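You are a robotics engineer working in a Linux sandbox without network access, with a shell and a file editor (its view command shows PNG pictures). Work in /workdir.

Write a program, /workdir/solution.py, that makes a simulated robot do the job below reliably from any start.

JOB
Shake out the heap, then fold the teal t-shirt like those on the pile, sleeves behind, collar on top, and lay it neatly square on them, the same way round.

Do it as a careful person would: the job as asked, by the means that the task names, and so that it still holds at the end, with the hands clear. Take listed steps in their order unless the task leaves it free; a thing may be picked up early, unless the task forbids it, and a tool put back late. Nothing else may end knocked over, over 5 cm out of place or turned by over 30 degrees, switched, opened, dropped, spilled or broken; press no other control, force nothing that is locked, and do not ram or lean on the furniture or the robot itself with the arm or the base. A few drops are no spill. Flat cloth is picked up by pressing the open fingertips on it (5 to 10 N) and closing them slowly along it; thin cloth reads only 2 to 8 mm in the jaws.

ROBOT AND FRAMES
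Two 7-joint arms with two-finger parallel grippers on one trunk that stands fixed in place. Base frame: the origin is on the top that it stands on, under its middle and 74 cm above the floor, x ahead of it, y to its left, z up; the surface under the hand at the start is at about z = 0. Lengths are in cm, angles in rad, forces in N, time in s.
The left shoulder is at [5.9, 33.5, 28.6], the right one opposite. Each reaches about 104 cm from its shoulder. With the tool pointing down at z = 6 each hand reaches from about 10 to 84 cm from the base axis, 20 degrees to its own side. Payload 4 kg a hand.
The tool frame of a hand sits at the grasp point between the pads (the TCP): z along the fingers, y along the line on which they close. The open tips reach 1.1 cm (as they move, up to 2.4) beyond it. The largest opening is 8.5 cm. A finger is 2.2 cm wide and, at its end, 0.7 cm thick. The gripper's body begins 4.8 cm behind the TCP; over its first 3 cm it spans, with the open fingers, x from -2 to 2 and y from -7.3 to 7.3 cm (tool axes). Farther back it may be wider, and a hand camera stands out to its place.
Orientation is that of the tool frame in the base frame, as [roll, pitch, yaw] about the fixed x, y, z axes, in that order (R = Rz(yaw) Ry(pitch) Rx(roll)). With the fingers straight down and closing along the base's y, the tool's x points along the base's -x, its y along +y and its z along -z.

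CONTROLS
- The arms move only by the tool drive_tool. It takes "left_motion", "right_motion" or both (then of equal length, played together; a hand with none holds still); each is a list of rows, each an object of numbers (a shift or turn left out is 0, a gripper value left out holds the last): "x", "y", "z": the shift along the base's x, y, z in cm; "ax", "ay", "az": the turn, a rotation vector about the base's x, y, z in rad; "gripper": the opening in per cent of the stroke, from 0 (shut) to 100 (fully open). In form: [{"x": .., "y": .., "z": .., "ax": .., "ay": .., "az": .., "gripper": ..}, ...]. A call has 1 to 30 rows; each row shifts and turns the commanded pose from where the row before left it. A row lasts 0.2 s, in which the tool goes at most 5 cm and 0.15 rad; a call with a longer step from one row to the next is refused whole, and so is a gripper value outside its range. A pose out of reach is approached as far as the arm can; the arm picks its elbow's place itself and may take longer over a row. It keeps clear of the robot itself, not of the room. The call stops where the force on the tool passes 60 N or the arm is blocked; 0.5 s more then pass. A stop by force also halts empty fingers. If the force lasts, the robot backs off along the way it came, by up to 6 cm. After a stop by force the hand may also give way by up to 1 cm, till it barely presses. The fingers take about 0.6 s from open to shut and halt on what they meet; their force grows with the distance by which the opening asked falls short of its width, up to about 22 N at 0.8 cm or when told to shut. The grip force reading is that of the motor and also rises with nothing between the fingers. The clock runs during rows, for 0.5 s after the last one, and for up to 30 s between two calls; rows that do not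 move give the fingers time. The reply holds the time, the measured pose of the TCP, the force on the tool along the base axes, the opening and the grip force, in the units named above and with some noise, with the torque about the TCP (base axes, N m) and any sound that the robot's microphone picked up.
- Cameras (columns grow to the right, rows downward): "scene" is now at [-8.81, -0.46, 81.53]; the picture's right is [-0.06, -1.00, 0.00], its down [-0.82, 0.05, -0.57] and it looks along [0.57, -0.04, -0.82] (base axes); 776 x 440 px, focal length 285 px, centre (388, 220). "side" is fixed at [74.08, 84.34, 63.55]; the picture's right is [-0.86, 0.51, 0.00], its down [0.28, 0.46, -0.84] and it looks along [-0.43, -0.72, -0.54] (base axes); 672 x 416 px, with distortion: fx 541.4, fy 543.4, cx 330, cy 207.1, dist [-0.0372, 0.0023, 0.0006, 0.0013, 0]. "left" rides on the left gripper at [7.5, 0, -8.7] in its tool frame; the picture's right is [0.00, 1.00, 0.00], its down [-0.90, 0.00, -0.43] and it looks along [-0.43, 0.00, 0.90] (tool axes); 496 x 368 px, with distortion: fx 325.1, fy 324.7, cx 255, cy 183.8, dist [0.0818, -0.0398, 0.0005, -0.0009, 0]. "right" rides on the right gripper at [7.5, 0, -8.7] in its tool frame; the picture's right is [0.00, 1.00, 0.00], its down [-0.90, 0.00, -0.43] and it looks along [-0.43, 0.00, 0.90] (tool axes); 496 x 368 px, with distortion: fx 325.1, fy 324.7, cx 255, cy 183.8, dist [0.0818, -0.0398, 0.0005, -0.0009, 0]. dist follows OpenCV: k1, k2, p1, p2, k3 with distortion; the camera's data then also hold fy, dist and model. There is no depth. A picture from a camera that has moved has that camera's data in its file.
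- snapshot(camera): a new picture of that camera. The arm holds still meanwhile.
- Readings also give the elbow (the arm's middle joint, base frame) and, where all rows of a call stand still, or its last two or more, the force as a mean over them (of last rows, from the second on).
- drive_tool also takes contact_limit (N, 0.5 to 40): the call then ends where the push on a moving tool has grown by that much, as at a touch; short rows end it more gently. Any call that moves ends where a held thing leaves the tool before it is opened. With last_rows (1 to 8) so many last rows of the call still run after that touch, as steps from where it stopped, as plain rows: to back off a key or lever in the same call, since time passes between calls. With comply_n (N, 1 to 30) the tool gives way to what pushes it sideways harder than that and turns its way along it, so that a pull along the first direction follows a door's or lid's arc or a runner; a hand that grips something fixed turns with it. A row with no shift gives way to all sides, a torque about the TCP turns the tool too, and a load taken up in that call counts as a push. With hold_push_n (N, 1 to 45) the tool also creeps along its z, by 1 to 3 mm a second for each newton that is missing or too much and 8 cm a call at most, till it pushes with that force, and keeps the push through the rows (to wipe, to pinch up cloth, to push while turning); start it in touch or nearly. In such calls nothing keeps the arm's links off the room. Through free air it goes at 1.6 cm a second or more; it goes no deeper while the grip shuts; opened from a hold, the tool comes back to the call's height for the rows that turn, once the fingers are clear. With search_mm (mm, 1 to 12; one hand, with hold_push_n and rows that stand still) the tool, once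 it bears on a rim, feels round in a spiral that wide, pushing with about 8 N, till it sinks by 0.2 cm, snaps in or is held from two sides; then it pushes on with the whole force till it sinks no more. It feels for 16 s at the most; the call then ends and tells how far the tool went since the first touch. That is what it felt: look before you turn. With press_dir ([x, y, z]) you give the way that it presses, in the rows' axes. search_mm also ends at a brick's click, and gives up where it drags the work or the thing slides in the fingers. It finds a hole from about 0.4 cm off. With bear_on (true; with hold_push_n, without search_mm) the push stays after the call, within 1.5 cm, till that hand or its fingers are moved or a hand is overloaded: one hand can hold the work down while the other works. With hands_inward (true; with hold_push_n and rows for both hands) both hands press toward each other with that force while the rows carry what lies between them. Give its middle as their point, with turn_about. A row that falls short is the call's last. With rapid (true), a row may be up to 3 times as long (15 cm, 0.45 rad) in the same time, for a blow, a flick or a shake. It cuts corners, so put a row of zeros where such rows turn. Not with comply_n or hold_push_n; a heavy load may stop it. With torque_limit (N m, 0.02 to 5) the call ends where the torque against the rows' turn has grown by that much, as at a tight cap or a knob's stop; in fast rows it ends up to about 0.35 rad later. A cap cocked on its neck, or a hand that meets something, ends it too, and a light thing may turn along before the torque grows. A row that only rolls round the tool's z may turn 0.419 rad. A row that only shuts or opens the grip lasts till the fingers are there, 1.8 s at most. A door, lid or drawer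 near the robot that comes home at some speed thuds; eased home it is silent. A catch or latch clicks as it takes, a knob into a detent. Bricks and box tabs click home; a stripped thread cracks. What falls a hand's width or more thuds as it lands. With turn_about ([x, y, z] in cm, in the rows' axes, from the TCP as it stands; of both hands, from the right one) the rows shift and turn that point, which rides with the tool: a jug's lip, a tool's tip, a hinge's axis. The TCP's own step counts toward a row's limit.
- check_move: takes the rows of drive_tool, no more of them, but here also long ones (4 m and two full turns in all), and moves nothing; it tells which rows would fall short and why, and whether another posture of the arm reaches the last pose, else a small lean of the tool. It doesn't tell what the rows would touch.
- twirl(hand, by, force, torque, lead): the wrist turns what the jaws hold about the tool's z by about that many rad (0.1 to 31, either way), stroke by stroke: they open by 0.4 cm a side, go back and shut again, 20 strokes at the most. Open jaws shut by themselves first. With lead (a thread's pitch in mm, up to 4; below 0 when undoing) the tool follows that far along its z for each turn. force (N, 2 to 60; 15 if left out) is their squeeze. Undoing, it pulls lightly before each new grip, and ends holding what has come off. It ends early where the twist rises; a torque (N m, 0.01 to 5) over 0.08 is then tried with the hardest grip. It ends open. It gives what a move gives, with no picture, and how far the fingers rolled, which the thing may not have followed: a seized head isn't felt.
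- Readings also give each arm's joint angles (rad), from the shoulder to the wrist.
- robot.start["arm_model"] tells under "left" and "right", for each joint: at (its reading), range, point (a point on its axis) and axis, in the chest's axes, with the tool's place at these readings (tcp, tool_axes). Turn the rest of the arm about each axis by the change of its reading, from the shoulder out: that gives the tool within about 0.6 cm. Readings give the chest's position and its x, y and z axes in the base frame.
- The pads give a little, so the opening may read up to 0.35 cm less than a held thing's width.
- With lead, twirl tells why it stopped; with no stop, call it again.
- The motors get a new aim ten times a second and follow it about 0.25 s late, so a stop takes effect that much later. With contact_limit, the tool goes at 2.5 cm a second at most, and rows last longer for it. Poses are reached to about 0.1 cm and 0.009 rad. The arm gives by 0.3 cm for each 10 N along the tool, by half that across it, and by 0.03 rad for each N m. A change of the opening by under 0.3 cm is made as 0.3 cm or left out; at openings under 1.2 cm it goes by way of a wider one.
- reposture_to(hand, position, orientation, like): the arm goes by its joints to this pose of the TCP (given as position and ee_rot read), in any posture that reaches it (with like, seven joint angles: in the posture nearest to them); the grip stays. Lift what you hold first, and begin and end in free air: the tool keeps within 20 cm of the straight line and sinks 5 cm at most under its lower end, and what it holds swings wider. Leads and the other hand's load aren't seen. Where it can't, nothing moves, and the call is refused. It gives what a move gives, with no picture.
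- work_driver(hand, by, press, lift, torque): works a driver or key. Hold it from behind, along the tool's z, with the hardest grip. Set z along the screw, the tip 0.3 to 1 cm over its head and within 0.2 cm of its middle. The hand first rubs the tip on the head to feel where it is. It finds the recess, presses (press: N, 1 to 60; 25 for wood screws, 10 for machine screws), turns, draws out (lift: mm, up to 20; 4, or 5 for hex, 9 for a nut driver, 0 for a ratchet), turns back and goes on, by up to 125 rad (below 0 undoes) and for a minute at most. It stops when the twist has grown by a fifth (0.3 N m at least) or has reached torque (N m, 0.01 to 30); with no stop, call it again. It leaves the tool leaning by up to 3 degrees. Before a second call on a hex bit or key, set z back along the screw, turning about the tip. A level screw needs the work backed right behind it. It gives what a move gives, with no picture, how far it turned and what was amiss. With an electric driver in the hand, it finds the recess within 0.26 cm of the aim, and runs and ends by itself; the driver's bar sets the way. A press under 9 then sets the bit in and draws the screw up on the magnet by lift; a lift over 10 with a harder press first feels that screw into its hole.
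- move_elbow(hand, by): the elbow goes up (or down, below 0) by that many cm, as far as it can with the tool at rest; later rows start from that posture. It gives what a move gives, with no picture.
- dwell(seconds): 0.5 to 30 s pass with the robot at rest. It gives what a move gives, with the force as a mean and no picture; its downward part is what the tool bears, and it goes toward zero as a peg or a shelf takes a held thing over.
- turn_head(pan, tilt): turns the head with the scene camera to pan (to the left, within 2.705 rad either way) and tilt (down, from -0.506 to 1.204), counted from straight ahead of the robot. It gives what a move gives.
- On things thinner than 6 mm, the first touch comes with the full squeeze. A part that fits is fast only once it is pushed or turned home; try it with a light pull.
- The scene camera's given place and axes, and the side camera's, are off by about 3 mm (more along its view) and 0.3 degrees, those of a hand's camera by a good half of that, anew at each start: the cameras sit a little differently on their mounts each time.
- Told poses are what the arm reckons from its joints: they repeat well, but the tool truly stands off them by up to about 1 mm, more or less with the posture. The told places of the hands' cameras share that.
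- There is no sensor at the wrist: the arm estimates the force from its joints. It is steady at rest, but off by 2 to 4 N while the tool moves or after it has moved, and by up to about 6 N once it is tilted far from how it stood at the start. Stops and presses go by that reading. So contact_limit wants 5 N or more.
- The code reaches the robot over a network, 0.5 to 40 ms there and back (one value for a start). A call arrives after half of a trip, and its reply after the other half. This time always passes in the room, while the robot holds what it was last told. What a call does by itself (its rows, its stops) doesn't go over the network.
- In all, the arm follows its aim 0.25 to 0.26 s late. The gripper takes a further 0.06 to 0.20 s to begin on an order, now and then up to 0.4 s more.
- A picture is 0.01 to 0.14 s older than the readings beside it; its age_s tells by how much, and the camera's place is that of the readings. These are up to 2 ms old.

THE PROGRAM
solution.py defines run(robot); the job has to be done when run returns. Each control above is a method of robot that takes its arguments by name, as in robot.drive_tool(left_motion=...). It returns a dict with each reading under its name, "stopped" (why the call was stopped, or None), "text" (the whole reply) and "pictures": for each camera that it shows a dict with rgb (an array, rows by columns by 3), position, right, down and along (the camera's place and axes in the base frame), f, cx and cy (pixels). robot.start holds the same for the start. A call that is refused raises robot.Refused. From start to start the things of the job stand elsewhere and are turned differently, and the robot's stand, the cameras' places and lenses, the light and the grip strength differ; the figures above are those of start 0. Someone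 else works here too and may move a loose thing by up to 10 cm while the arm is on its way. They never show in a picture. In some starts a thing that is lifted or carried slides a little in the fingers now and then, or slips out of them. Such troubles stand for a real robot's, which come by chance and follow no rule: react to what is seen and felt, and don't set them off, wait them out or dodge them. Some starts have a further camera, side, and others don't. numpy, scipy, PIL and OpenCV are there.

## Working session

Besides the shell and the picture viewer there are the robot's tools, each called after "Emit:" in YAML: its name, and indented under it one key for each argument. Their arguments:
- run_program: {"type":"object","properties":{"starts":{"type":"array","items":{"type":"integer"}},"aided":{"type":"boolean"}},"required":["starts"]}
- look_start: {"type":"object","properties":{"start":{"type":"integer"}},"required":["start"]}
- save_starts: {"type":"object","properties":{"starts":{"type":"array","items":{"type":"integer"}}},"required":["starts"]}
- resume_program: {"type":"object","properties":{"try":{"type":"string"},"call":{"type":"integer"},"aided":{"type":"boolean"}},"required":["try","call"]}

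Start 0 reads:
clock: 0.0
left_position: [47.9, 57.35, 27.89]
left_ee_rot: [-3.142, 0.0, -3.14]
left_force: [0.0, 0.0, 0.0]
left_torque: [0.0, 0.0, -0.02]
left_grip_width: 8.53
left_grip_force: 0.1
left_joint angles: [-0.154, 0.476, 0.604, 1.395, -0.269, 1.353, -2.381]
left_elbow: [25.29, 36.6, 65.79]
right_position: [37.37, 4.44, 27.15]
right_ee_rot: [3.141, 0.0, -3.14]
right_force: [0.0, 0.0, 0.0]
right_torque: [-0.01, -0.01, 0.01]
right_grip_width: 8.53
right_grip_force: 0.1
right_joint angles: [0.887, 0.454, 0.026, 1.382, -0.012, 1.304, 2.281]
right_elbow: [18.11, -19.0, 66.39]
chest position: [-0.01, 0.0, 28.57]
chest axes: [[1.0, 0.0004, 0.0], [-0.0004, 1.0, 0.0], [0.0, 0.0, 1.0]]
head pan, tilt: [-0.065, 0.962]
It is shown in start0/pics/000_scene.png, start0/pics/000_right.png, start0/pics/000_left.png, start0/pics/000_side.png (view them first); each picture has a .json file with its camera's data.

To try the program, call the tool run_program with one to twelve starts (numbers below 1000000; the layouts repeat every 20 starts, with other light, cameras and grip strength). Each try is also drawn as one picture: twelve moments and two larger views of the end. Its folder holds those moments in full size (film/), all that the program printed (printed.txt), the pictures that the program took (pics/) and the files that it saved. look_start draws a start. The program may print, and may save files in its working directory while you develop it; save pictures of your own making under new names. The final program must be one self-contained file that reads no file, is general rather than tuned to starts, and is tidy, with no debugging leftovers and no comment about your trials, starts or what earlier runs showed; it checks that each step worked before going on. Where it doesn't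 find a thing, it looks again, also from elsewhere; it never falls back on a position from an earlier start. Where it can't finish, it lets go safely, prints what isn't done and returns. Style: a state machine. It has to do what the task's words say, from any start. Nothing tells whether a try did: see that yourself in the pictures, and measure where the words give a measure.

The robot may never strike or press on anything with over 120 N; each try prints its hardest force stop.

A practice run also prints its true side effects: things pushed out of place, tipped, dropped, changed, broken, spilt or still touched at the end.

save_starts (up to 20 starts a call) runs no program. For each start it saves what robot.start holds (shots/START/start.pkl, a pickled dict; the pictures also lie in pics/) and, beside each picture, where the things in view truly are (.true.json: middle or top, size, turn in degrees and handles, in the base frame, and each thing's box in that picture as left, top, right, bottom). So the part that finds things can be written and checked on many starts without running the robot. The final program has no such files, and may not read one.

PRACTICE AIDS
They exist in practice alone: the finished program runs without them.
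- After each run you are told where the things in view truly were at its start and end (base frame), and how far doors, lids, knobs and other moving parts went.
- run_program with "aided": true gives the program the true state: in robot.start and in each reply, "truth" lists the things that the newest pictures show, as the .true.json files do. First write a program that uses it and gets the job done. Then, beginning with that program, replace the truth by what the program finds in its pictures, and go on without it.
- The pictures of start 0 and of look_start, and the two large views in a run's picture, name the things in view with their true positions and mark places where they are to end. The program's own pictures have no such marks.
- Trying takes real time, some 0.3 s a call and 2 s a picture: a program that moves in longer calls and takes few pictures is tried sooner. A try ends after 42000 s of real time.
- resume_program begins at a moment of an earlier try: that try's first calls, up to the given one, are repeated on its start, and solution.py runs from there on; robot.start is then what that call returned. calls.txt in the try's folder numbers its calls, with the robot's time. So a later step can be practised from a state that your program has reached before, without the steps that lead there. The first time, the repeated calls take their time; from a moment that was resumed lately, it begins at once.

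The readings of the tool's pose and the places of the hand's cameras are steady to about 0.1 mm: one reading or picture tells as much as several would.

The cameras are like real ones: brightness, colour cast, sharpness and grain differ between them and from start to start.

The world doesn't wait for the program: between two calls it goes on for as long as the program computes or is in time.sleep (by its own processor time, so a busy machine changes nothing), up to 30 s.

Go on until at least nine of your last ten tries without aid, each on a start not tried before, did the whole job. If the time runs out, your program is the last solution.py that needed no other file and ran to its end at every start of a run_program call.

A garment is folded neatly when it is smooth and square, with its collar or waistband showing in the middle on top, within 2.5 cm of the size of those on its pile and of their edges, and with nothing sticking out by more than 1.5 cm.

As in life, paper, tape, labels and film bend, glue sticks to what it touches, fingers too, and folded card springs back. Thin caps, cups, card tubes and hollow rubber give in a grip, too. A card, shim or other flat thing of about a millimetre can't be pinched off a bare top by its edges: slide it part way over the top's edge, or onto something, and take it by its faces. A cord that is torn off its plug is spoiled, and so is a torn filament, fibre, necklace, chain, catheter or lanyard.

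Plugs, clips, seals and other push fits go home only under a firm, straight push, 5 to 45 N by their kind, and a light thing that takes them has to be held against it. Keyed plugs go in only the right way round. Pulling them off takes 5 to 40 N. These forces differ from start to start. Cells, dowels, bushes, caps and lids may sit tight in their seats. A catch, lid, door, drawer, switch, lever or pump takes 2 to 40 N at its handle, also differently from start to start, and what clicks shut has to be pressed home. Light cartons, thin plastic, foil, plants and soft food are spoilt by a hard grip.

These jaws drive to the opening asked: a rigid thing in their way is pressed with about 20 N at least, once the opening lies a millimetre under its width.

```bash
cd /workdir; ls -laR . | head -50; cat start0/pics/*.json; nproc; free -g; python3 -V; pip list 2>/dev/null
```

```text
.:
total 16
drwxr-xr-x  4 agent agent 4096 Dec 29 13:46 .
drwxr-xr-x 22 root  root  4096 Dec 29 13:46 ..
drwxr-xr-x  2 agent agent 4096 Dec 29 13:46 pics
drwxr-xr-x  3 agent agent 4096 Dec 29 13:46 start0

./pics:
total 8
drwxr-xr-x 2 agent agent 4096 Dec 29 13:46 .
drwxr-xr-x 4 agent agent 4096 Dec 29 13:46 ..

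./start0:
total 12
drwxr-xr-x 3 agent agent 4096 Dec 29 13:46 .
drwxr-xr-x 4 agent agent 4096 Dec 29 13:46 ..
drwxr-xr-x 2 agent agent 4096 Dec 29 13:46 pics

./start0/pics:
total 1424
drwxr-xr-x 2 agent agent   4096 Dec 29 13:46 .
drwxr-xr-x 3 agent agent   4096 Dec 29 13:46 ..
-rw-r--r-- 1 agent agent    269 Jan  1  1970 000_left.json
-rw-r--r-- 1 agent agent 259980 Jan  1  1970 000_left.png
-rw-r--r-- 1 agent agent    271 Jan  1  1970 000_right.json
-rw-r--r-- 1 agent agent 253171 Jan  1  1970 000_right.png
-rw-r--r-- 1 agent agent    194 Jan  1  1970 000_scene.json
-rw-r--r-- 1 agent agent 474886 Jan  1  1970 000_scene.png
-rw-r--r-- 1 agent agent    272 Jan  1  1970 000_side.json
-rw-r--r-- 1 agent agent 442054 Jan  1  1970 000_side.png
{"position": [40.38, 57.29, 36.61], "right": [-0.0019, 1.0, -0.0008], "down": [0.9019, 0.002, 0.432], "along": [0.432, 0.0002, -0.9019], "f": 325.1, "cx": 255.0, "cy": 183.8, "fy": 324.7, "dist": [0.0818, -0.0398, 0.0005, -0.0009, 0], "model": "radial", "age_s": 0.023}{"position": [29.77, 4.48, 35.93], "right": [-0.0018, 1.0, -0.0013], "down": [0.9013, 0.0022, 0.4332], "along": [0.4332, -0.0004, -0.9013], "f": 325.1, "cx": 255.0, "cy": 183.8, "fy": 324.7, "dist": [0.0818, -0.0398, 0.0005, -0.0009, 0], "model": "radial", "age_s": 0.05}{"position": [-8.81, -0.46, 81.53], "right": [-0.0634, -0.998, 0.0], "down": [-0.8183, 0.052, -0.5725], "along": [0.5713, -0.0363, -0.8199], "f": 284.9, "cx": 388.0, "cy": 220.0, "age_s": 0.049}{"position": [74.08, 84.34, 63.55], "right": [-0.8604, 0.5097, 0.0], "down": [0.2753, 0.4648, -0.8415], "along": [-0.4289, -0.724, -0.5402], "f": 541.4, "cx": 330.0, "cy": 207.1, "fy": 543.4, "dist": [-0.0372, 0.0023, 0.0006, 0.0013, 0], "model": "radial", "age_s": 0.089}2
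               total        used        free      shared  buff/cache   available
Mem:               3           0           3           0           0           3
Swap:              0           0           0
Python 3.13.15
```

View /workdir/start0/pics/000_scene.png

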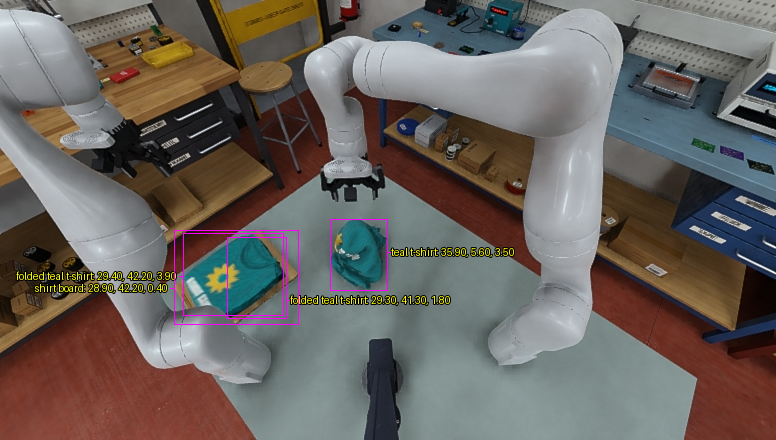

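View /workdir/start0/pics/000_right.png

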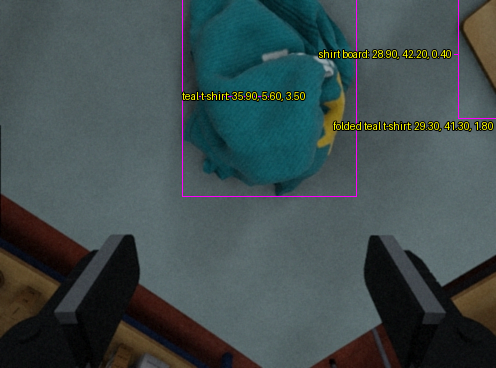

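View /workdir/start0/pics/000_left.png

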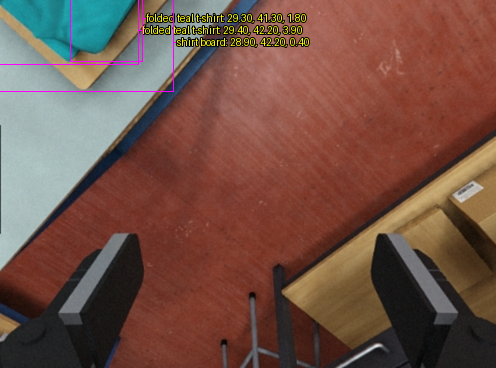

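View /workdir/start0/pics/000_side.png

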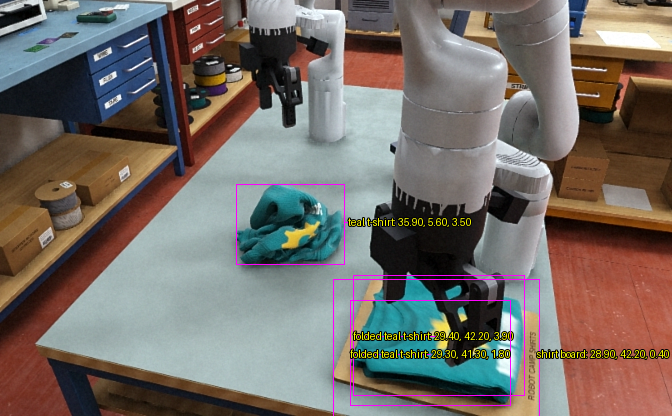

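Emit:
save_starts:
  starts: [0,1,2,3,4,5,6,7,8,9,10,11,12,13,14,15,16,17,18,19]

```text
shots/0: start.pkl, pics/000_scene.true.json, pics/000_right.true.json, pics/000_left.true.json, pics/000_side.true.json
shots/1: start.pkl, pics/000_scene.true.json, pics/000_right.true.json, pics/000_left.true.json, pics/000_side.true.json
shots/2: start.pkl, pics/000_scene.true.json, pics/000_right.true.json, pics/000_left.true.json, pics/000_side.true.json
shots/3: start.pkl, pics/000_scene.true.json, pics/000_right.true.json, pics/000_left.true.json, pics/000_side.true.json
shots/4: start.pkl, pics/000_scene.true.json, pics/000_right.true.json, pics/000_left.true.json, pics/000_side.true.json
shots/5: start.pkl, pics/000_scene.true.json, pics/000_right.true.json, pics/000_left.true.json, pics/000_side.true.json
shots/6: start.pkl, pics/000_scene.true.json, pics/000_right.true.json, pics/000_left.true.json, pics/000_side.true.json
shots/7: start.pkl, pics/000_scene.true.json, pics/000_right.true.json, pics/000_left.true.json, pics/000_side.true.json
shots/8: start.pkl, pics/000_scene.true.json, pics/000_right.true.json, pics/000_left.true.json, pics/000_side.true.json
shots/9: start.pkl, pics/000_scene.true.json, pics/000_right.true.json, pics/000_left.true.json, pics/000_side.true.json
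shots/10: start.pkl, pics/000_scene.true.json, pics/000_right.true.json, pics/000_left.true.json, pics/000_side.true.json
shots/11: start.pkl, pics/000_scene.true.json, pics/000_right.true.json, pics/000_left.true.json, pics/000_side.true.json
shots/12: start.pkl, pics/000_scene.true.json, pics/000_right.true.json, pics/000_left.true.json, pics/000_side.true.json
shots/13: start.pkl, pics/000_scene.true.json, pics/000_right.true.json, pics/000_left.true.json, pics/000_side.true.json
shots/14: start.pkl, pics/000_scene.true.json, pics/000_right.true.json, pics/000_left.true.json, pics/000_side.true.json
shots/15: start.pkl, pics/000_scene.true.json, pics/000_right.true.json, pics/000_left.true.json, pics/000_side.true.json
shots/16: start.pkl, pics/000_scene.true.json, pics/000_right.true.json, pics/000_left.true.json, pics/000_side.true.json
shots/17: start.pkl, pics/000_scene.true.json, pics/000_right.true.json, pics/000_left.true.json, pics/000_side.true.json
shots/18: start.pkl, pics/000_scene.true.json, pics/000_right.true.json, pics/000_left.true.json, pics/000_side.true.json
shots/19: start.pkl, pics/000_scene.true.json, pics/000_right.true.json, pics/000_left.true.json, pics/000_side.true.json
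```

```bash
cd /workdir; ls -R shots | head -40; python3 -c "
import numpy, scipy, cv2, PIL; print(numpy.__version__, scipy.__version__, cv2.__version__, PIL.__version__)"; which gcc g++ cc clang; python3 -c "import numba"; python3 -c "import mujoco"; python3 -c "import matplotlib"; python3 -c "import sys; print(sys.path)"
```

```text
shots:
0
1
10
11
12
13
14
15
16
17
18
19
2
3
4
5
6
7
8
9

shots/0:
pics
start.pkl

shots/0/pics:
000_left.json
000_left.png
000_left.true.json
000_right.json
000_right.png
000_right.true.json
000_scene.json
000_scene.png
000_scene.true.json
000_side.json
000_side.png
000_side.true.json

2.3.5 1.16.1 4.12.0 12.3.0
which: no g++ in (/usr/local/sbin:/usr/local/bin:/usr/sbin:/usr/bin:/sbin:/bin)
which: no cc in (/usr/local/sbin:/usr/local/bin:/usr/sbin:/usr/bin:/sbin:/bin)
which: no clang in (/usr/local/sbin:/usr/local/bin:/usr/sbin:/usr/bin:/sbin:/bin)
Traceback (most recent call last):
  File "<string>", line 1, in <module>
    import numba
ModuleNotFoundError: No module named 'numba'
Traceback (most recent call last):
  File "<string>", line 1, in <module>
    import matplotlib
ModuleNotFoundError: No module named 'matplotlib'
```

```bash
cd /workdir; cat shots/0/pics/000_scene.true.json; echo; python3 -c "
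import pickle
s=pickle.load(open('shots/0/start.pkl','rb'))
for k,v in s.items():
    if k=='pictures':
        for c,p in v.items(): print(c,{a:(b if a!='rgb' else b.shape) for a,b in p.items()})
    else: print(k,repr(v))
"
mkdir -p v
python3 -c "
from PIL import Image
for g in range(0,20,10):
  for cam in ['scene']:
    W=Image.new('RGB',(776*2,440*5))
    for i in range(10):
        W.paste(Image.open(f'shots/{g+i}/pics/000_{cam}.png'),((i%2)*776,(i//2)*440))
    W.save(f'v/{cam}{g}.png')
"

```

```text
{"time_s": 0.0, "things": [{"name": "teal t-shirt", "centre": [35.9, 5.6, 3.5], "corners": [[47.5, 7.9, 0.9], [32.7, 14.3, 1.0], [23.5, 2.7, 0.4], [41.1, -3.5, 0.6]], "top_z": 12.7, "own_corners": [[30.0, 0.2, 0.2], [34.0, 6.9, 0.1], [44.1, -0.2, 0.1], [26.5, 6.5, 0.4]], "lies_open": 0.17, "neck": [46.1, 8.3, 0.2], "box": [330, 219, 387, 290]}, {"name": "folded teal t-shirt", "centre": [29.4, 42.2, 3.9], "size": [21.5, 24.4, 2.1], "yaw": -138.0, "tilt": 0, "foot_top_z": [2.9, 4.9], "box": [183, 233, 283, 315]}, {"name": "folded teal t-shirt", "centre": [29.3, 41.3, 1.8], "size": [21.5, 24.4, 2.1], "yaw": -139.0, "tilt": 0, "foot_top_z": [0.6, 3.0], "box": [227, 237, 286, 318]}, {"name": "shirt board", "centre": [28.9, 42.2, 0.4], "size": [23.0, 28.5, 0.8], "yaw": -139.0, "tilt": 0, "foot_top_z": [0.0, 0.8], "box": [174, 230, 298, 324]}]}
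stopped None
text 'clock: 0.0\nleft_position: [47.9, 57.35, 27.89]\nleft_ee_rot: [-3.142, 0.0, -3.14]\nleft_force: [0.0, 0.0, 0.0]\nleft_torque: [0.0, 0.0, -0.02]\nleft_grip_width: 8.53\nleft_grip_force: 0.1\nleft_joint angles: [-0.154, 0.476, 0.604, 1.395, -0.269, 1.353, -2.381]\nleft_elbow: [25.29, 36.6, 65.79]\nright_position: [37.37, 4.44, 27.15]\nright_ee_rot: [3.141, 0.0, -3.14]\nright_force: [0.0, 0.0, 0.0]\nright_torque: [-0.01, -0.01, 0.01]\nright_grip_width: 8.53\nright_grip_force: 0.1\nright_joint angles: [0.887, 0.454, 0.026, 1.382, -0.012, 1.304, 2.281]\nright_elbow: [18.11, -19.0, 66.39]\nchest position: [-0.01, 0.0, 28.57]\nchest axes: [[1.0, 0.0004, 0.0], [-0.0004, 1.0, 0.0], [0.0, 0.0, 1.0]]\nhead pan, tilt: [-0.065, 0.962]'
clock 0.0
left_position [47.9, 57.35, 27.89]
left_ee_rot [-3.142, 0.0, -3.14]
left_force [0.0, 0.0, 0.0]
left_torque [0.0, 0.0, -0.02]
left_grip_width 8.53
left_grip_force 0.1
left_joint angles [-0.154, 0.476, 0.604, 1.395, -0.269, 1.353, -2.381]
left_elbow [25.29, 36.6, 65.79]
right_position [37.37, 4.44, 27.15]
right_ee_rot [3.141, 0.0, -3.14]
right_force [0.0, 0.0, 0.0]
right_torque [-0.01, -0.01, 0.01]
right_grip_width 8.53
right_grip_force 0.1
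right_joint angles [0.887, 0.454, 0.026, 1.382, -0.012, 1.304, 2.281]
right_elbow [18.11, -19.0, 66.39]
chest position [-0.01, 0.0, 28.57]
chest axes [[1.0, 0.0004, 0.0], [-0.0004, 1.0, 0.0], [0.0, 0.0, 1.0]]
head pan, tilt [-0.065, 0.962]
scene {'position': array([-8.81, -0.46, 81.53]), 'right': array([-0.0634, -0.998 ,  0.    ]), 'down': array([-0.8183,  0.052 , -0.5725]), 'along': array([ 0.5713, -0.0363, -0.8199]), 'f': 284.9, 'cx': 388.0, 'cy': 220.0, 'age_s': 0.049, 'rgb': (440, 776, 3)}
right {'position': array([29.77,  4.48, 35.93]), 'right': array([-0.0018,  1.    , -0.0013]), 'down': array([0.9013, 0.0022, 0.4332]), 'along': array([ 4.332e-01, -4.000e-04, -9.013e-01]), 'f': 325.1, 'cx': 255.0, 'cy': 183.8, 'fy': 324.7, 'dist': array([ 0.0818, -0.0398,  0.0005, -0.0009,  0.    ]), 'model': 'radial', 'age_s': 0.05, 'rgb': (368, 496, 3)}
left {'position': array([40.38, 57.29, 36.61]), 'right': array([-1.9e-03,  1.0e+00, -8.0e-04]), 'down': array([0.9019, 0.002 , 0.432 ]), 'along': array([ 4.320e-01,  2.000e-04, -9.019e-01]), 'f': 325.1, 'cx': 255.0, 'cy': 183.8, 'fy': 324.7, 'dist': array([ 0.0818, -0.0398,  0.0005, -0.0009,  0.    ]), 'model': 'radial', 'age_s': 0.023, 'rgb': (368, 496, 3)}
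side {'position': array([74.08, 84.34, 63.55]), 'right': array([-0.8604,  0.5097,  0.    ]), 'down': array([ 0.2753,  0.4648, -0.8415]), 'along': array([-0.4289, -0.724 , -0.5402]), 'f': 541.4, 'cx': 330.0, 'cy': 207.1, 'fy': 543.4, 'dist': array([-0.0372,  0.0023,  0.0006,  0.0013,  0.    ]), 'model': 'radial', 'age_s': 0.089, 'rgb': (416, 672, 3)}
arm_model {'left': {'at': [-0.15289, 0.47682, 0.60301, 1.39469, -0.2693, 1.35246, -2.38045], 'range': [[-3.05433, 3.05433], [-2.19911, 2.19911], [-3.05433, 3.05433], [0.03491, 2.53073], [-3.05433, 3.05433], [-2.04204, 2.04204], [-3.05433, 3.05433]], 'point': [[6.0, 33.0, -12.83], [5.92, 33.53, 0.0], [15.36, 35.63, 18.69], [25.3, 36.63, 37.22], [40.43, 50.21, 32.54], [47.92, 57.33, 30.25], [47.93, 57.33, 13.5]], 'axis': [[0.0, 0.0, -1.0], [-0.1523, 0.9883, 0.0], [0.4536, 0.0699, 0.8885], [-0.6235, 0.7372, 0.2603], [0.7064, 0.6738, -0.2165], [-0.6901, 0.7237, 0.0007], [-0.0004, 0.0005, -1.0]], 'slides': [False, False, False, False, False, False, False], 'tcp': [47.92, 57.34, -0.7], 'tool_axes': [[-1.0, -0.0005, 0.0004], [-0.0005, 1.0, 0.0005], [-0.0004, 0.0005, -1.0]]}, 'right': {'at': [0.8875, 0.45448, 0.02601, 1.38282, -0.01152, 1.30394, 2.28115], 'range': [[-3.05433, 3.05433], [-2.19911, 2.19911], [-3.05433, 3.05433], [0.03491, 2.53073], [-3.05433, 3.05433], [-2.04204, 2.04204], [-3.05433, 3.05433]], 'point': [[6.0, -33.0, -12.83], [6.42, -33.34, 0.0], [12.74, -26.58, 18.91], [18.09, -19.01, 37.8], [30.71, -3.34, 32.31], [37.36, 4.42, 29.52], [37.35, 4.44, 12.77]], 'axis': [[0.0, 0.0, 1.0], [-0.7755, 0.6314, 0.0], [-0.2772, -0.3404, -0.8985], [-0.7604, 0.6493, -0.0114], [-0.6288, -0.7317, 0.2633], [-0.7585, 0.6517, -0.0003], [-0.0006, -0.0002, 1.0]], 'slides': [False, False, False, False, False, False, False], 'tcp': [37.36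, 4.44, -1.43], 'tool_axes': [[-1.0, -0.0006, -0.0006], [-0.0006, 1.0, 0.0002], [0.0006, 0.0002, -1.0]]}}
```

View /workdir/v/scene0.png

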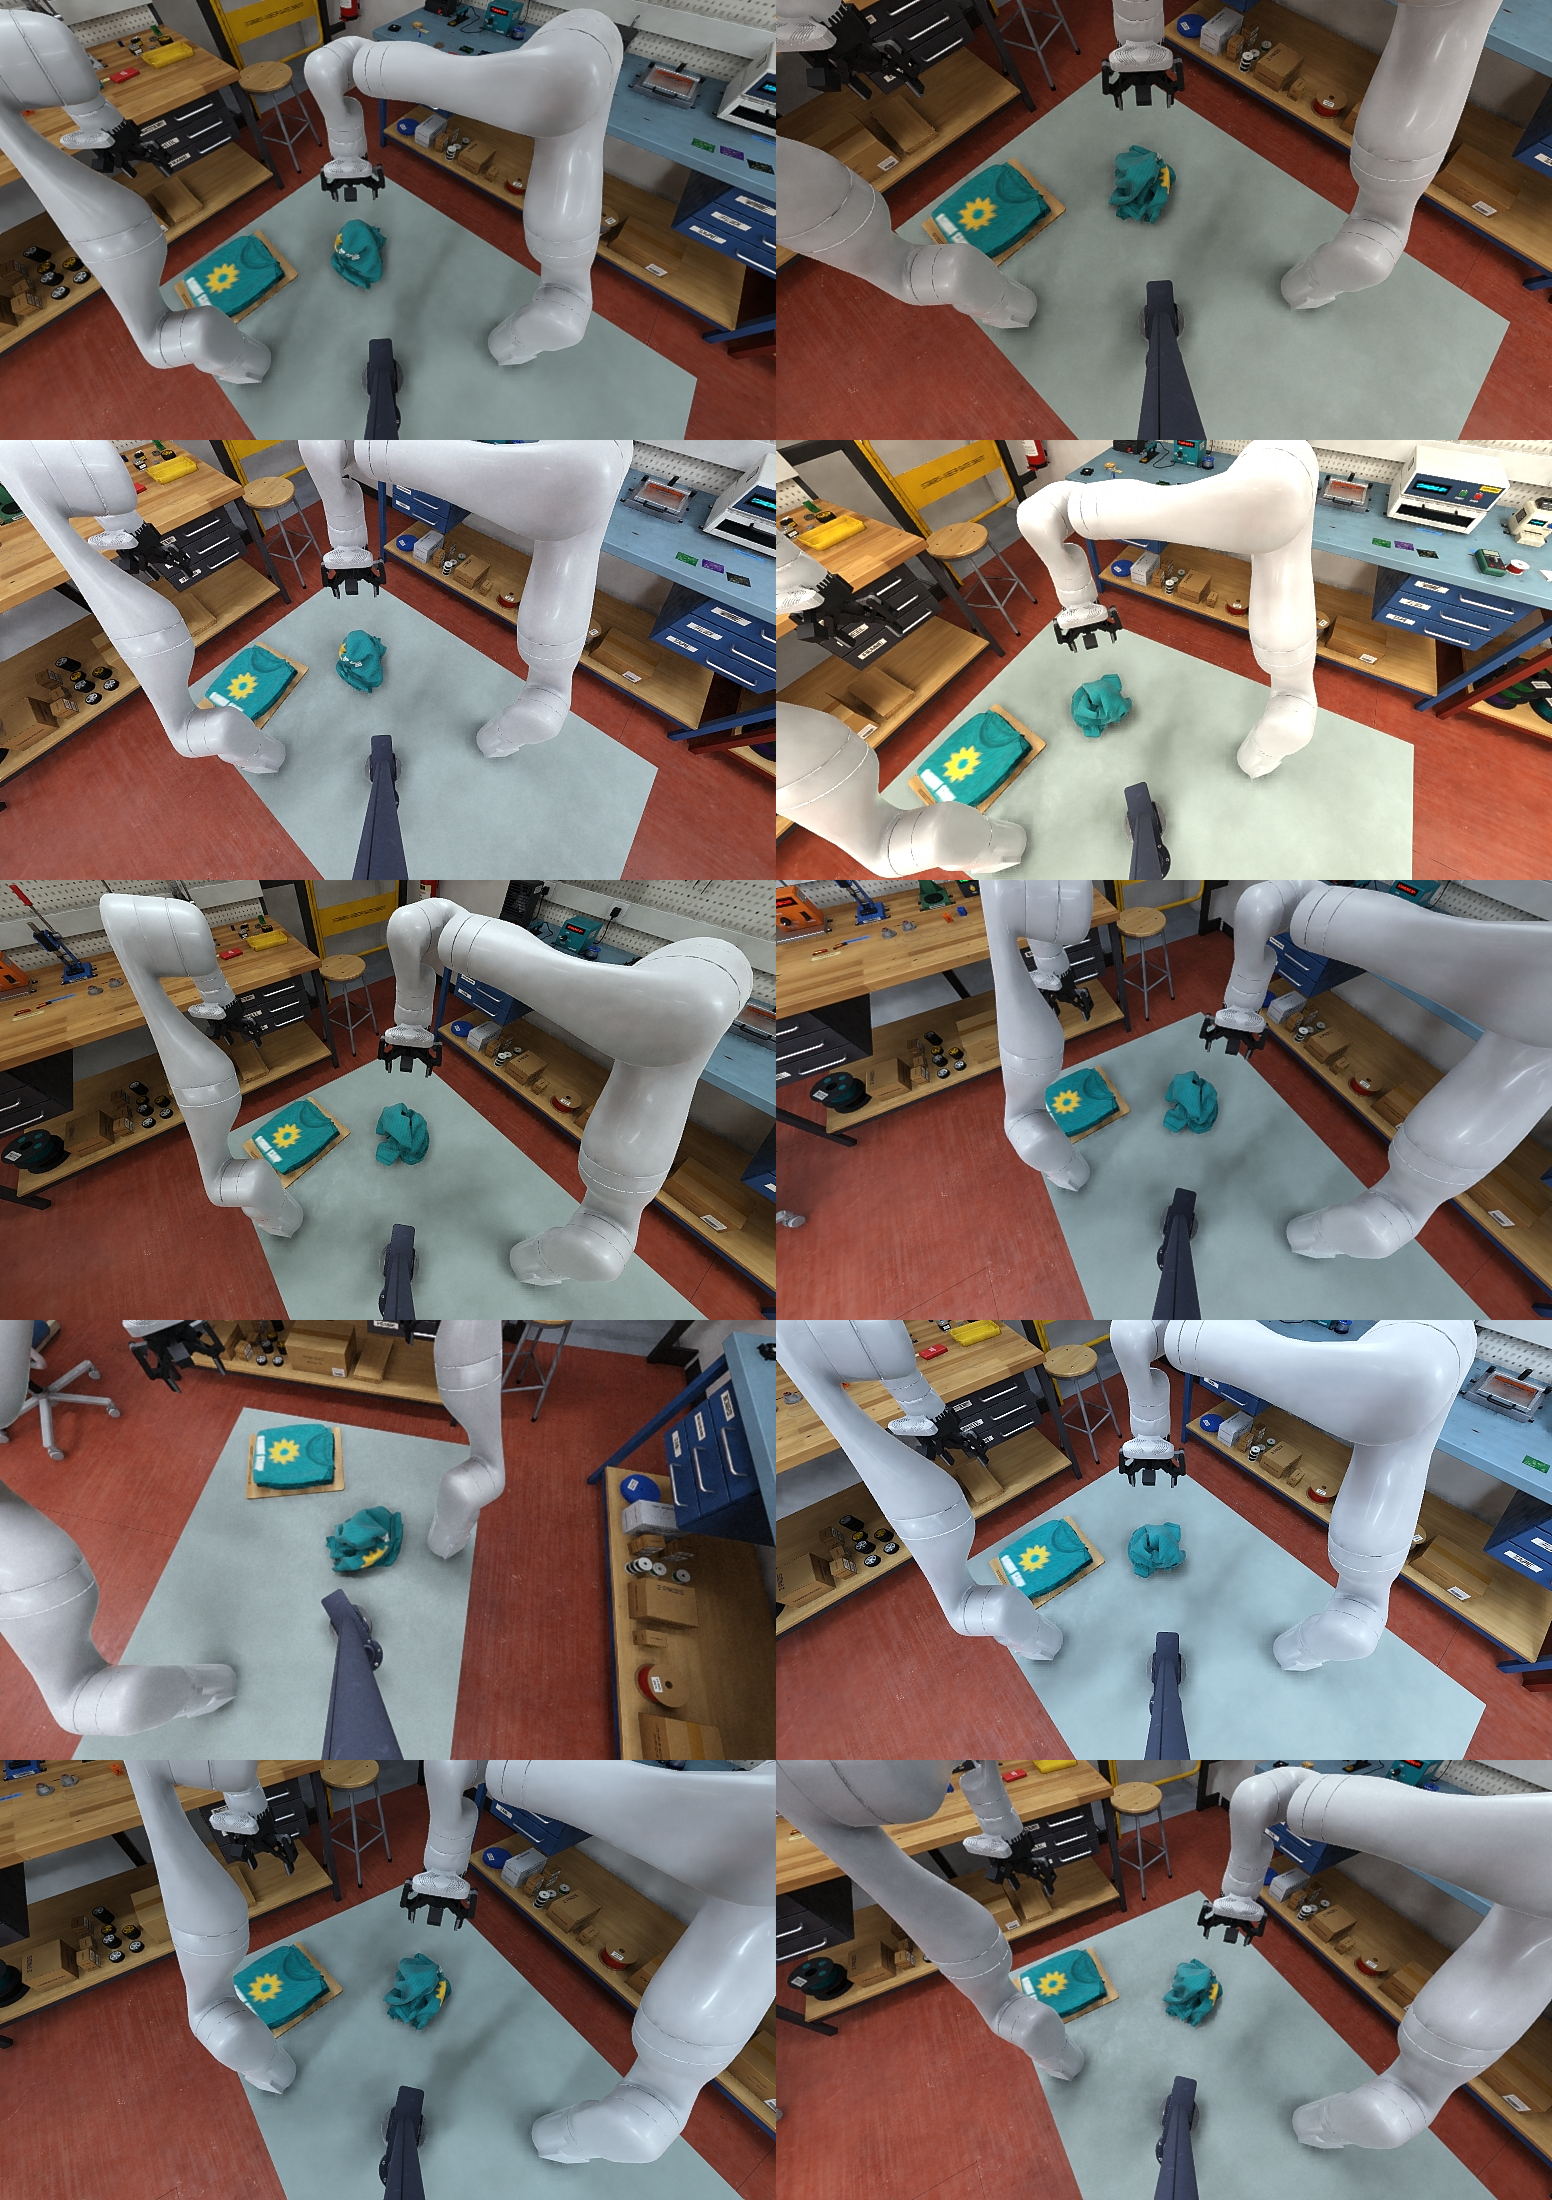

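View /workdir/v/scene10.png

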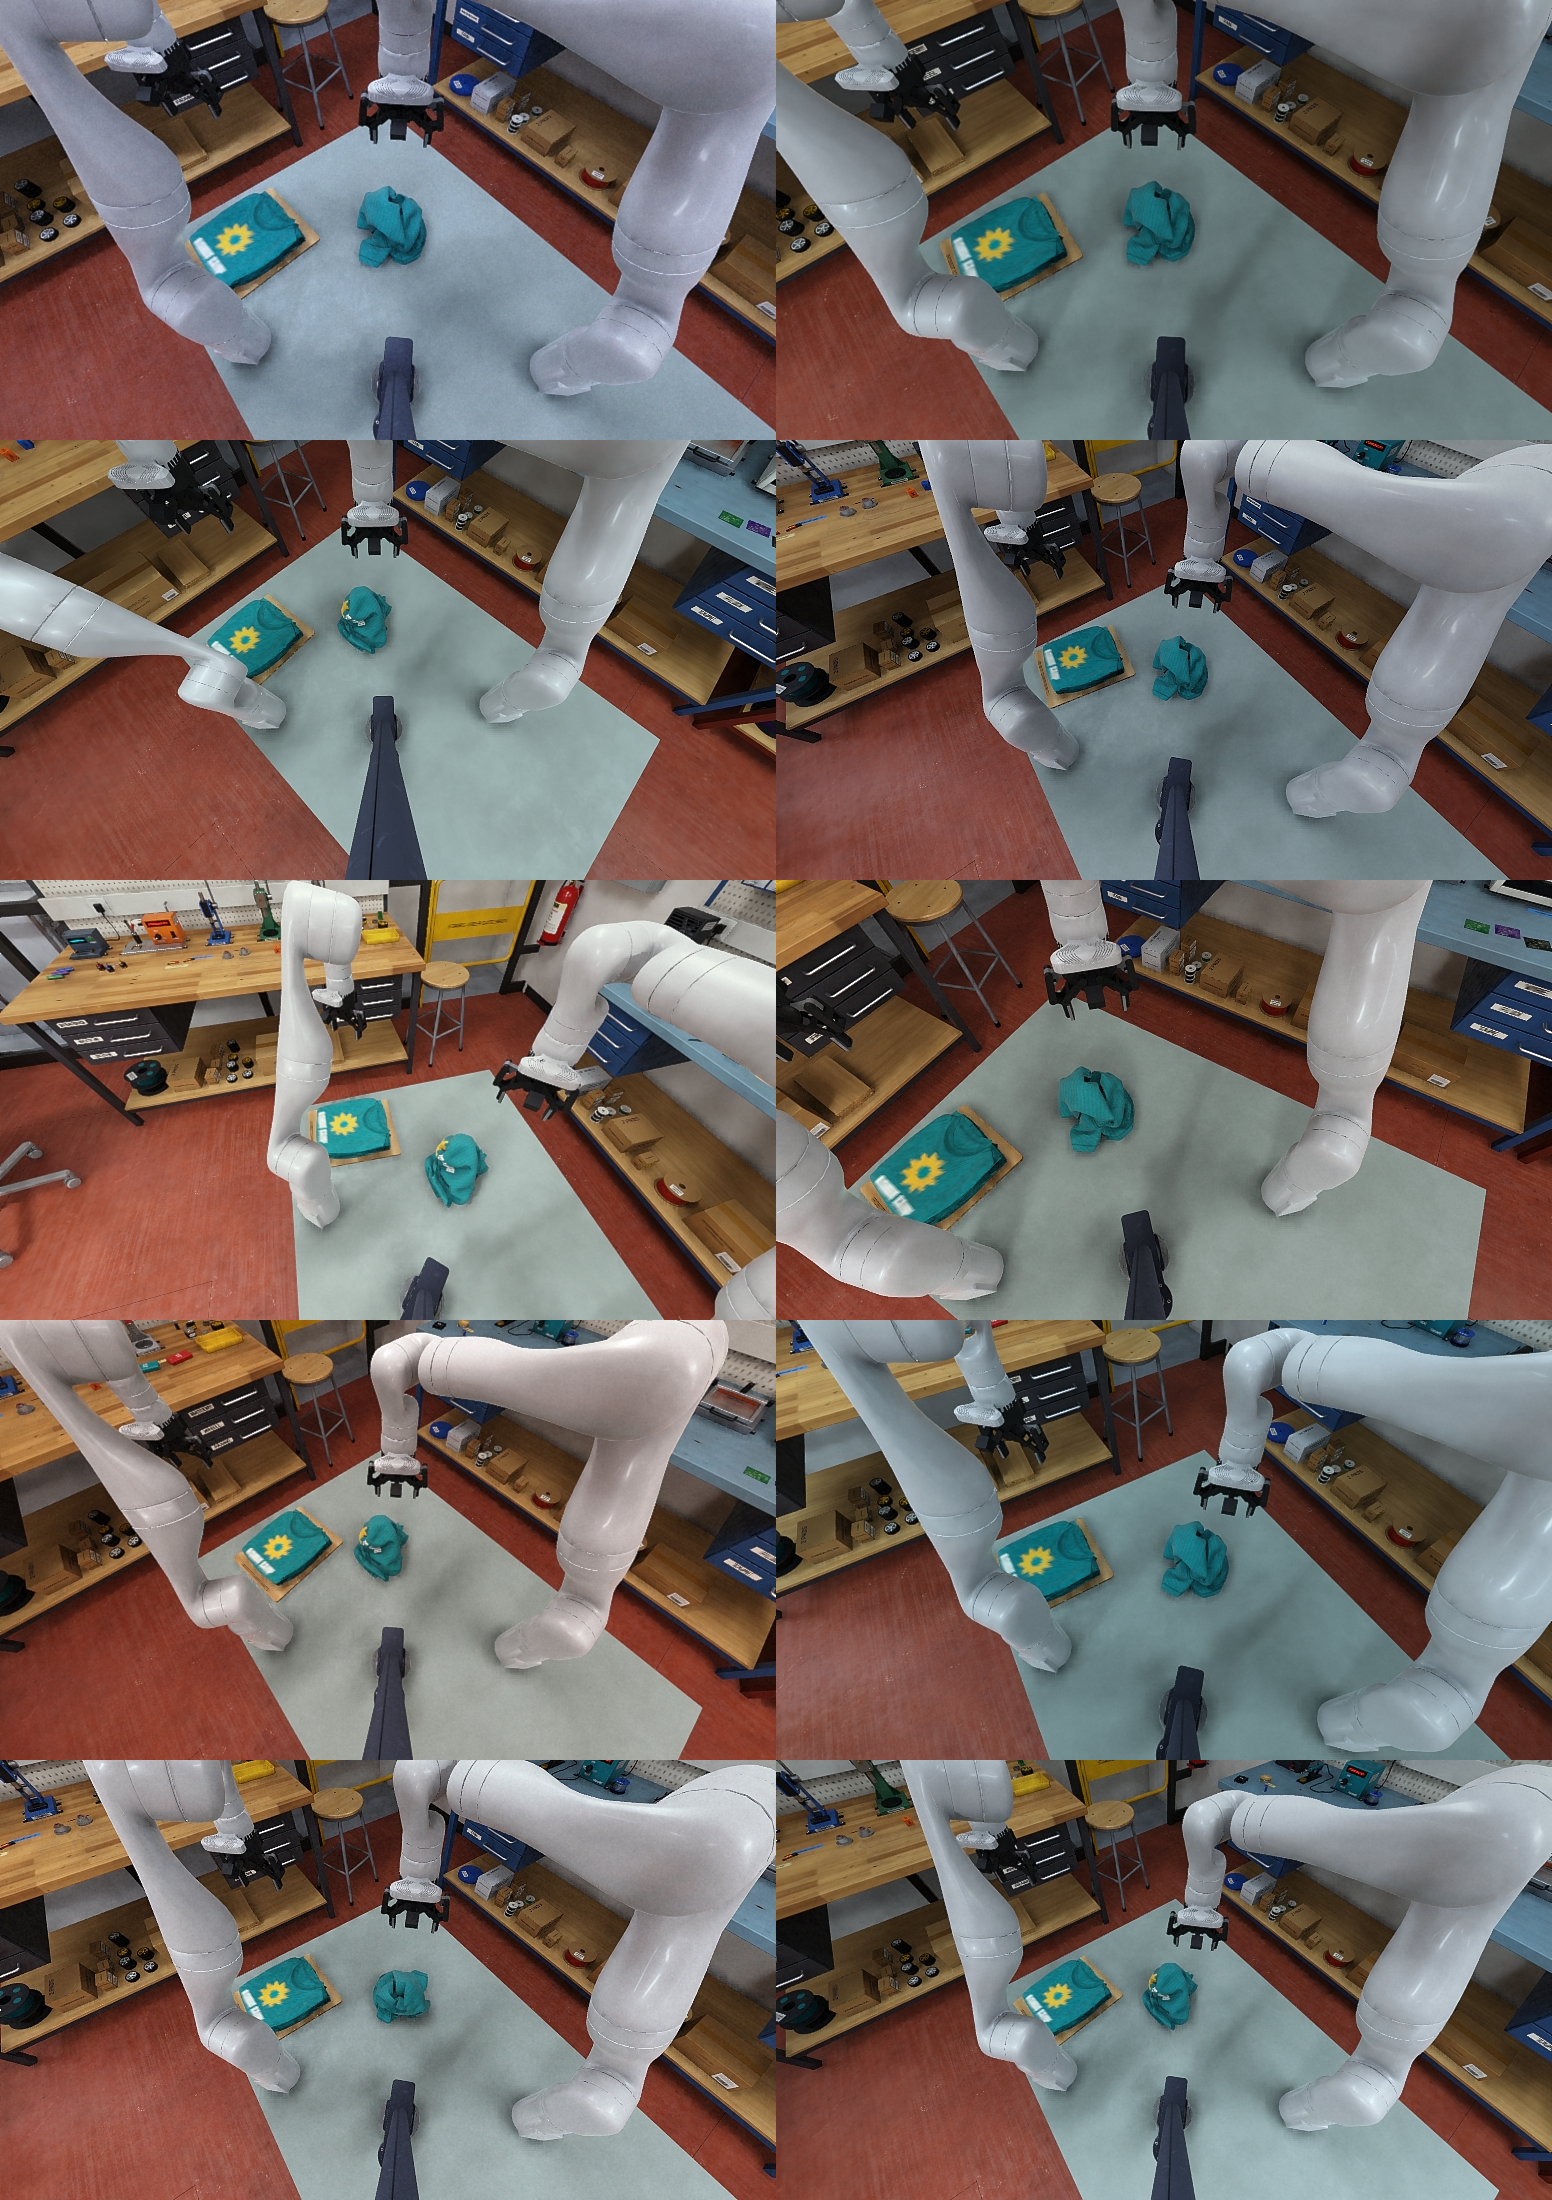

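Emit:
look_start:
  start: 6

```text
clock: 0.0
left_position: [54.32, -0.17, 33.26]
left_ee_rot: [-3.141, 0.0, -3.141]
left_force: [0.0, 0.1, 0.0]
left_torque: [-0.01, 0.01, 0.0]
left_grip_width: 8.53
left_grip_force: 0.0
left_joint angles: [0.599, 0.709, -0.002, 0.745, 0.0, 1.688, 2.543]
left_elbow: [28.91, 17.99, 60.49]
right_position: [48.47, -53.34, 25.61]
right_ee_rot: [-3.142, 0.0, -3.14]
right_force: [-0.1, 0.0, 0.0]
right_torque: [0.01, -0.01, -0.01]
right_grip_width: 8.53
right_grip_force: 0.0
right_joint angles: [-0.021, 0.471, 0.663, 1.497, -0.297, 1.276, -2.423]
right_elbow: [25.41, -34.09, 65.91]
chest position: [-0.0, -0.01, 28.58]
chest axes: [[1.0, 0.0, 0.0], [0.0, 1.0, 0.0], [0.0, 0.0, 1.0]]
head pan, tilt: [-0.581, 1.196]
pictures: runs/002_start6/pics/000_scene.png, runs/002_start6/pics/000_right.png, runs/002_start6/pics/000_left.png, runs/002_start6/pics/000_side.png
```

```bash
cd /workdir; cat > vis.py <<'EOF'
import numpy as np, cv2, pickle, json
from PIL import Image
def project(cam,P):
    P=np.asarray(P,float); d=P-np.asarray(cam['position'])
    x=d@np.asarray(cam['right']); y=d@np.asarray(cam['down']); z=d@np.asarray(cam['along'])
    ok=z>1; z=np.where(ok,z,1)
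    x=x/z;y=y/z
    if cam.get('dist') is not None:
        k1,k2,p1,p2,k3=cam['dist']; r2=x*x+y*y
        ok&=r2<1.3
        f=1+k1*r2+k2*r2**2+k3*r2**3
        x,y=x*f+2*p1*x*y+p2*(r2+2*x*x), y*f+p1*(r2+2*y*y)+2*p2*x*y
    u=cam['cx']+cam['f']*x; v=cam['cy']+cam.get('fy',cam['f'])*y
    return np.where(ok,u,-1e4),np.where(ok,v,-1e4)
def ortho(cam,x0,x1,y0,y1,s=5,z=0):
    # up = +x, left = +y
    xs=np.arange(x1,x0,-1/s); ys=np.arange(y1,y0,-1/s)
    X,Y=np.meshgrid(xs,ys,indexing='ij')
    u,v=project(cam,np.stack([X,Y,np.full_like(X,z)],-1))
    return cv2.remap(cam['rgb'],u.astype(np.float32),v.astype(np.float32),cv2.INTER_CUBIC)
def grid(im,x1,y1,s,step=10):
    im=im.copy()
    H,W=im.shape[:2]
    for x in range(int(np.floor(x1/step))*step,int(x1-H/s),-step):
        r=int((x1-x)*s); im[r,::4]=(255,255,0); cv2.putText(im,str(x),(0,r),0,0.35,(255,255,0))
    for y in range(int(np.floor(y1/step))*step,int(y1-W/s),-step):
        c=int((y1-y)*s); im[::4,c]=(255,255,0); cv2.putText(im,str(y),(c,10),0,0.35,(255,255,0))
    return im
def load(p):
    c=json.load(open(p.replace('.png','.json')))
    c['rgb']=np.array(Image.open(p).convert('RGB')); return c
def sheet(ims,n):
    h=max(i.shape[0] for i in ims); w=max(i.shape[1] for i in ims)
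    W=np.zeros((h*((len(ims)+n-1)//n),w*n,3),np.uint8)
    for k,i in enumerate(ims):
        if i.ndim==2: i=np.dstack([i]*3)
        W[k//n*h:k//n*h+i.shape[0],k%n*w:k%n*w+i.shape[1]]=i
    return W
def save(p,im): Image.fromarray(im).save(p)
EOF
python3 -c "
from vis import *
ims=[]
for i in [0,6]:
  for c in ['scene','side']:
    cam=load(f'shots/{i}/pics/000_{c}.png')
    ims.append(grid(ortho(cam,-50,100,-90,90,4),100,90,4))
save('v/a.png',sheet(ims,2))
"
```

```text
(no output)
```

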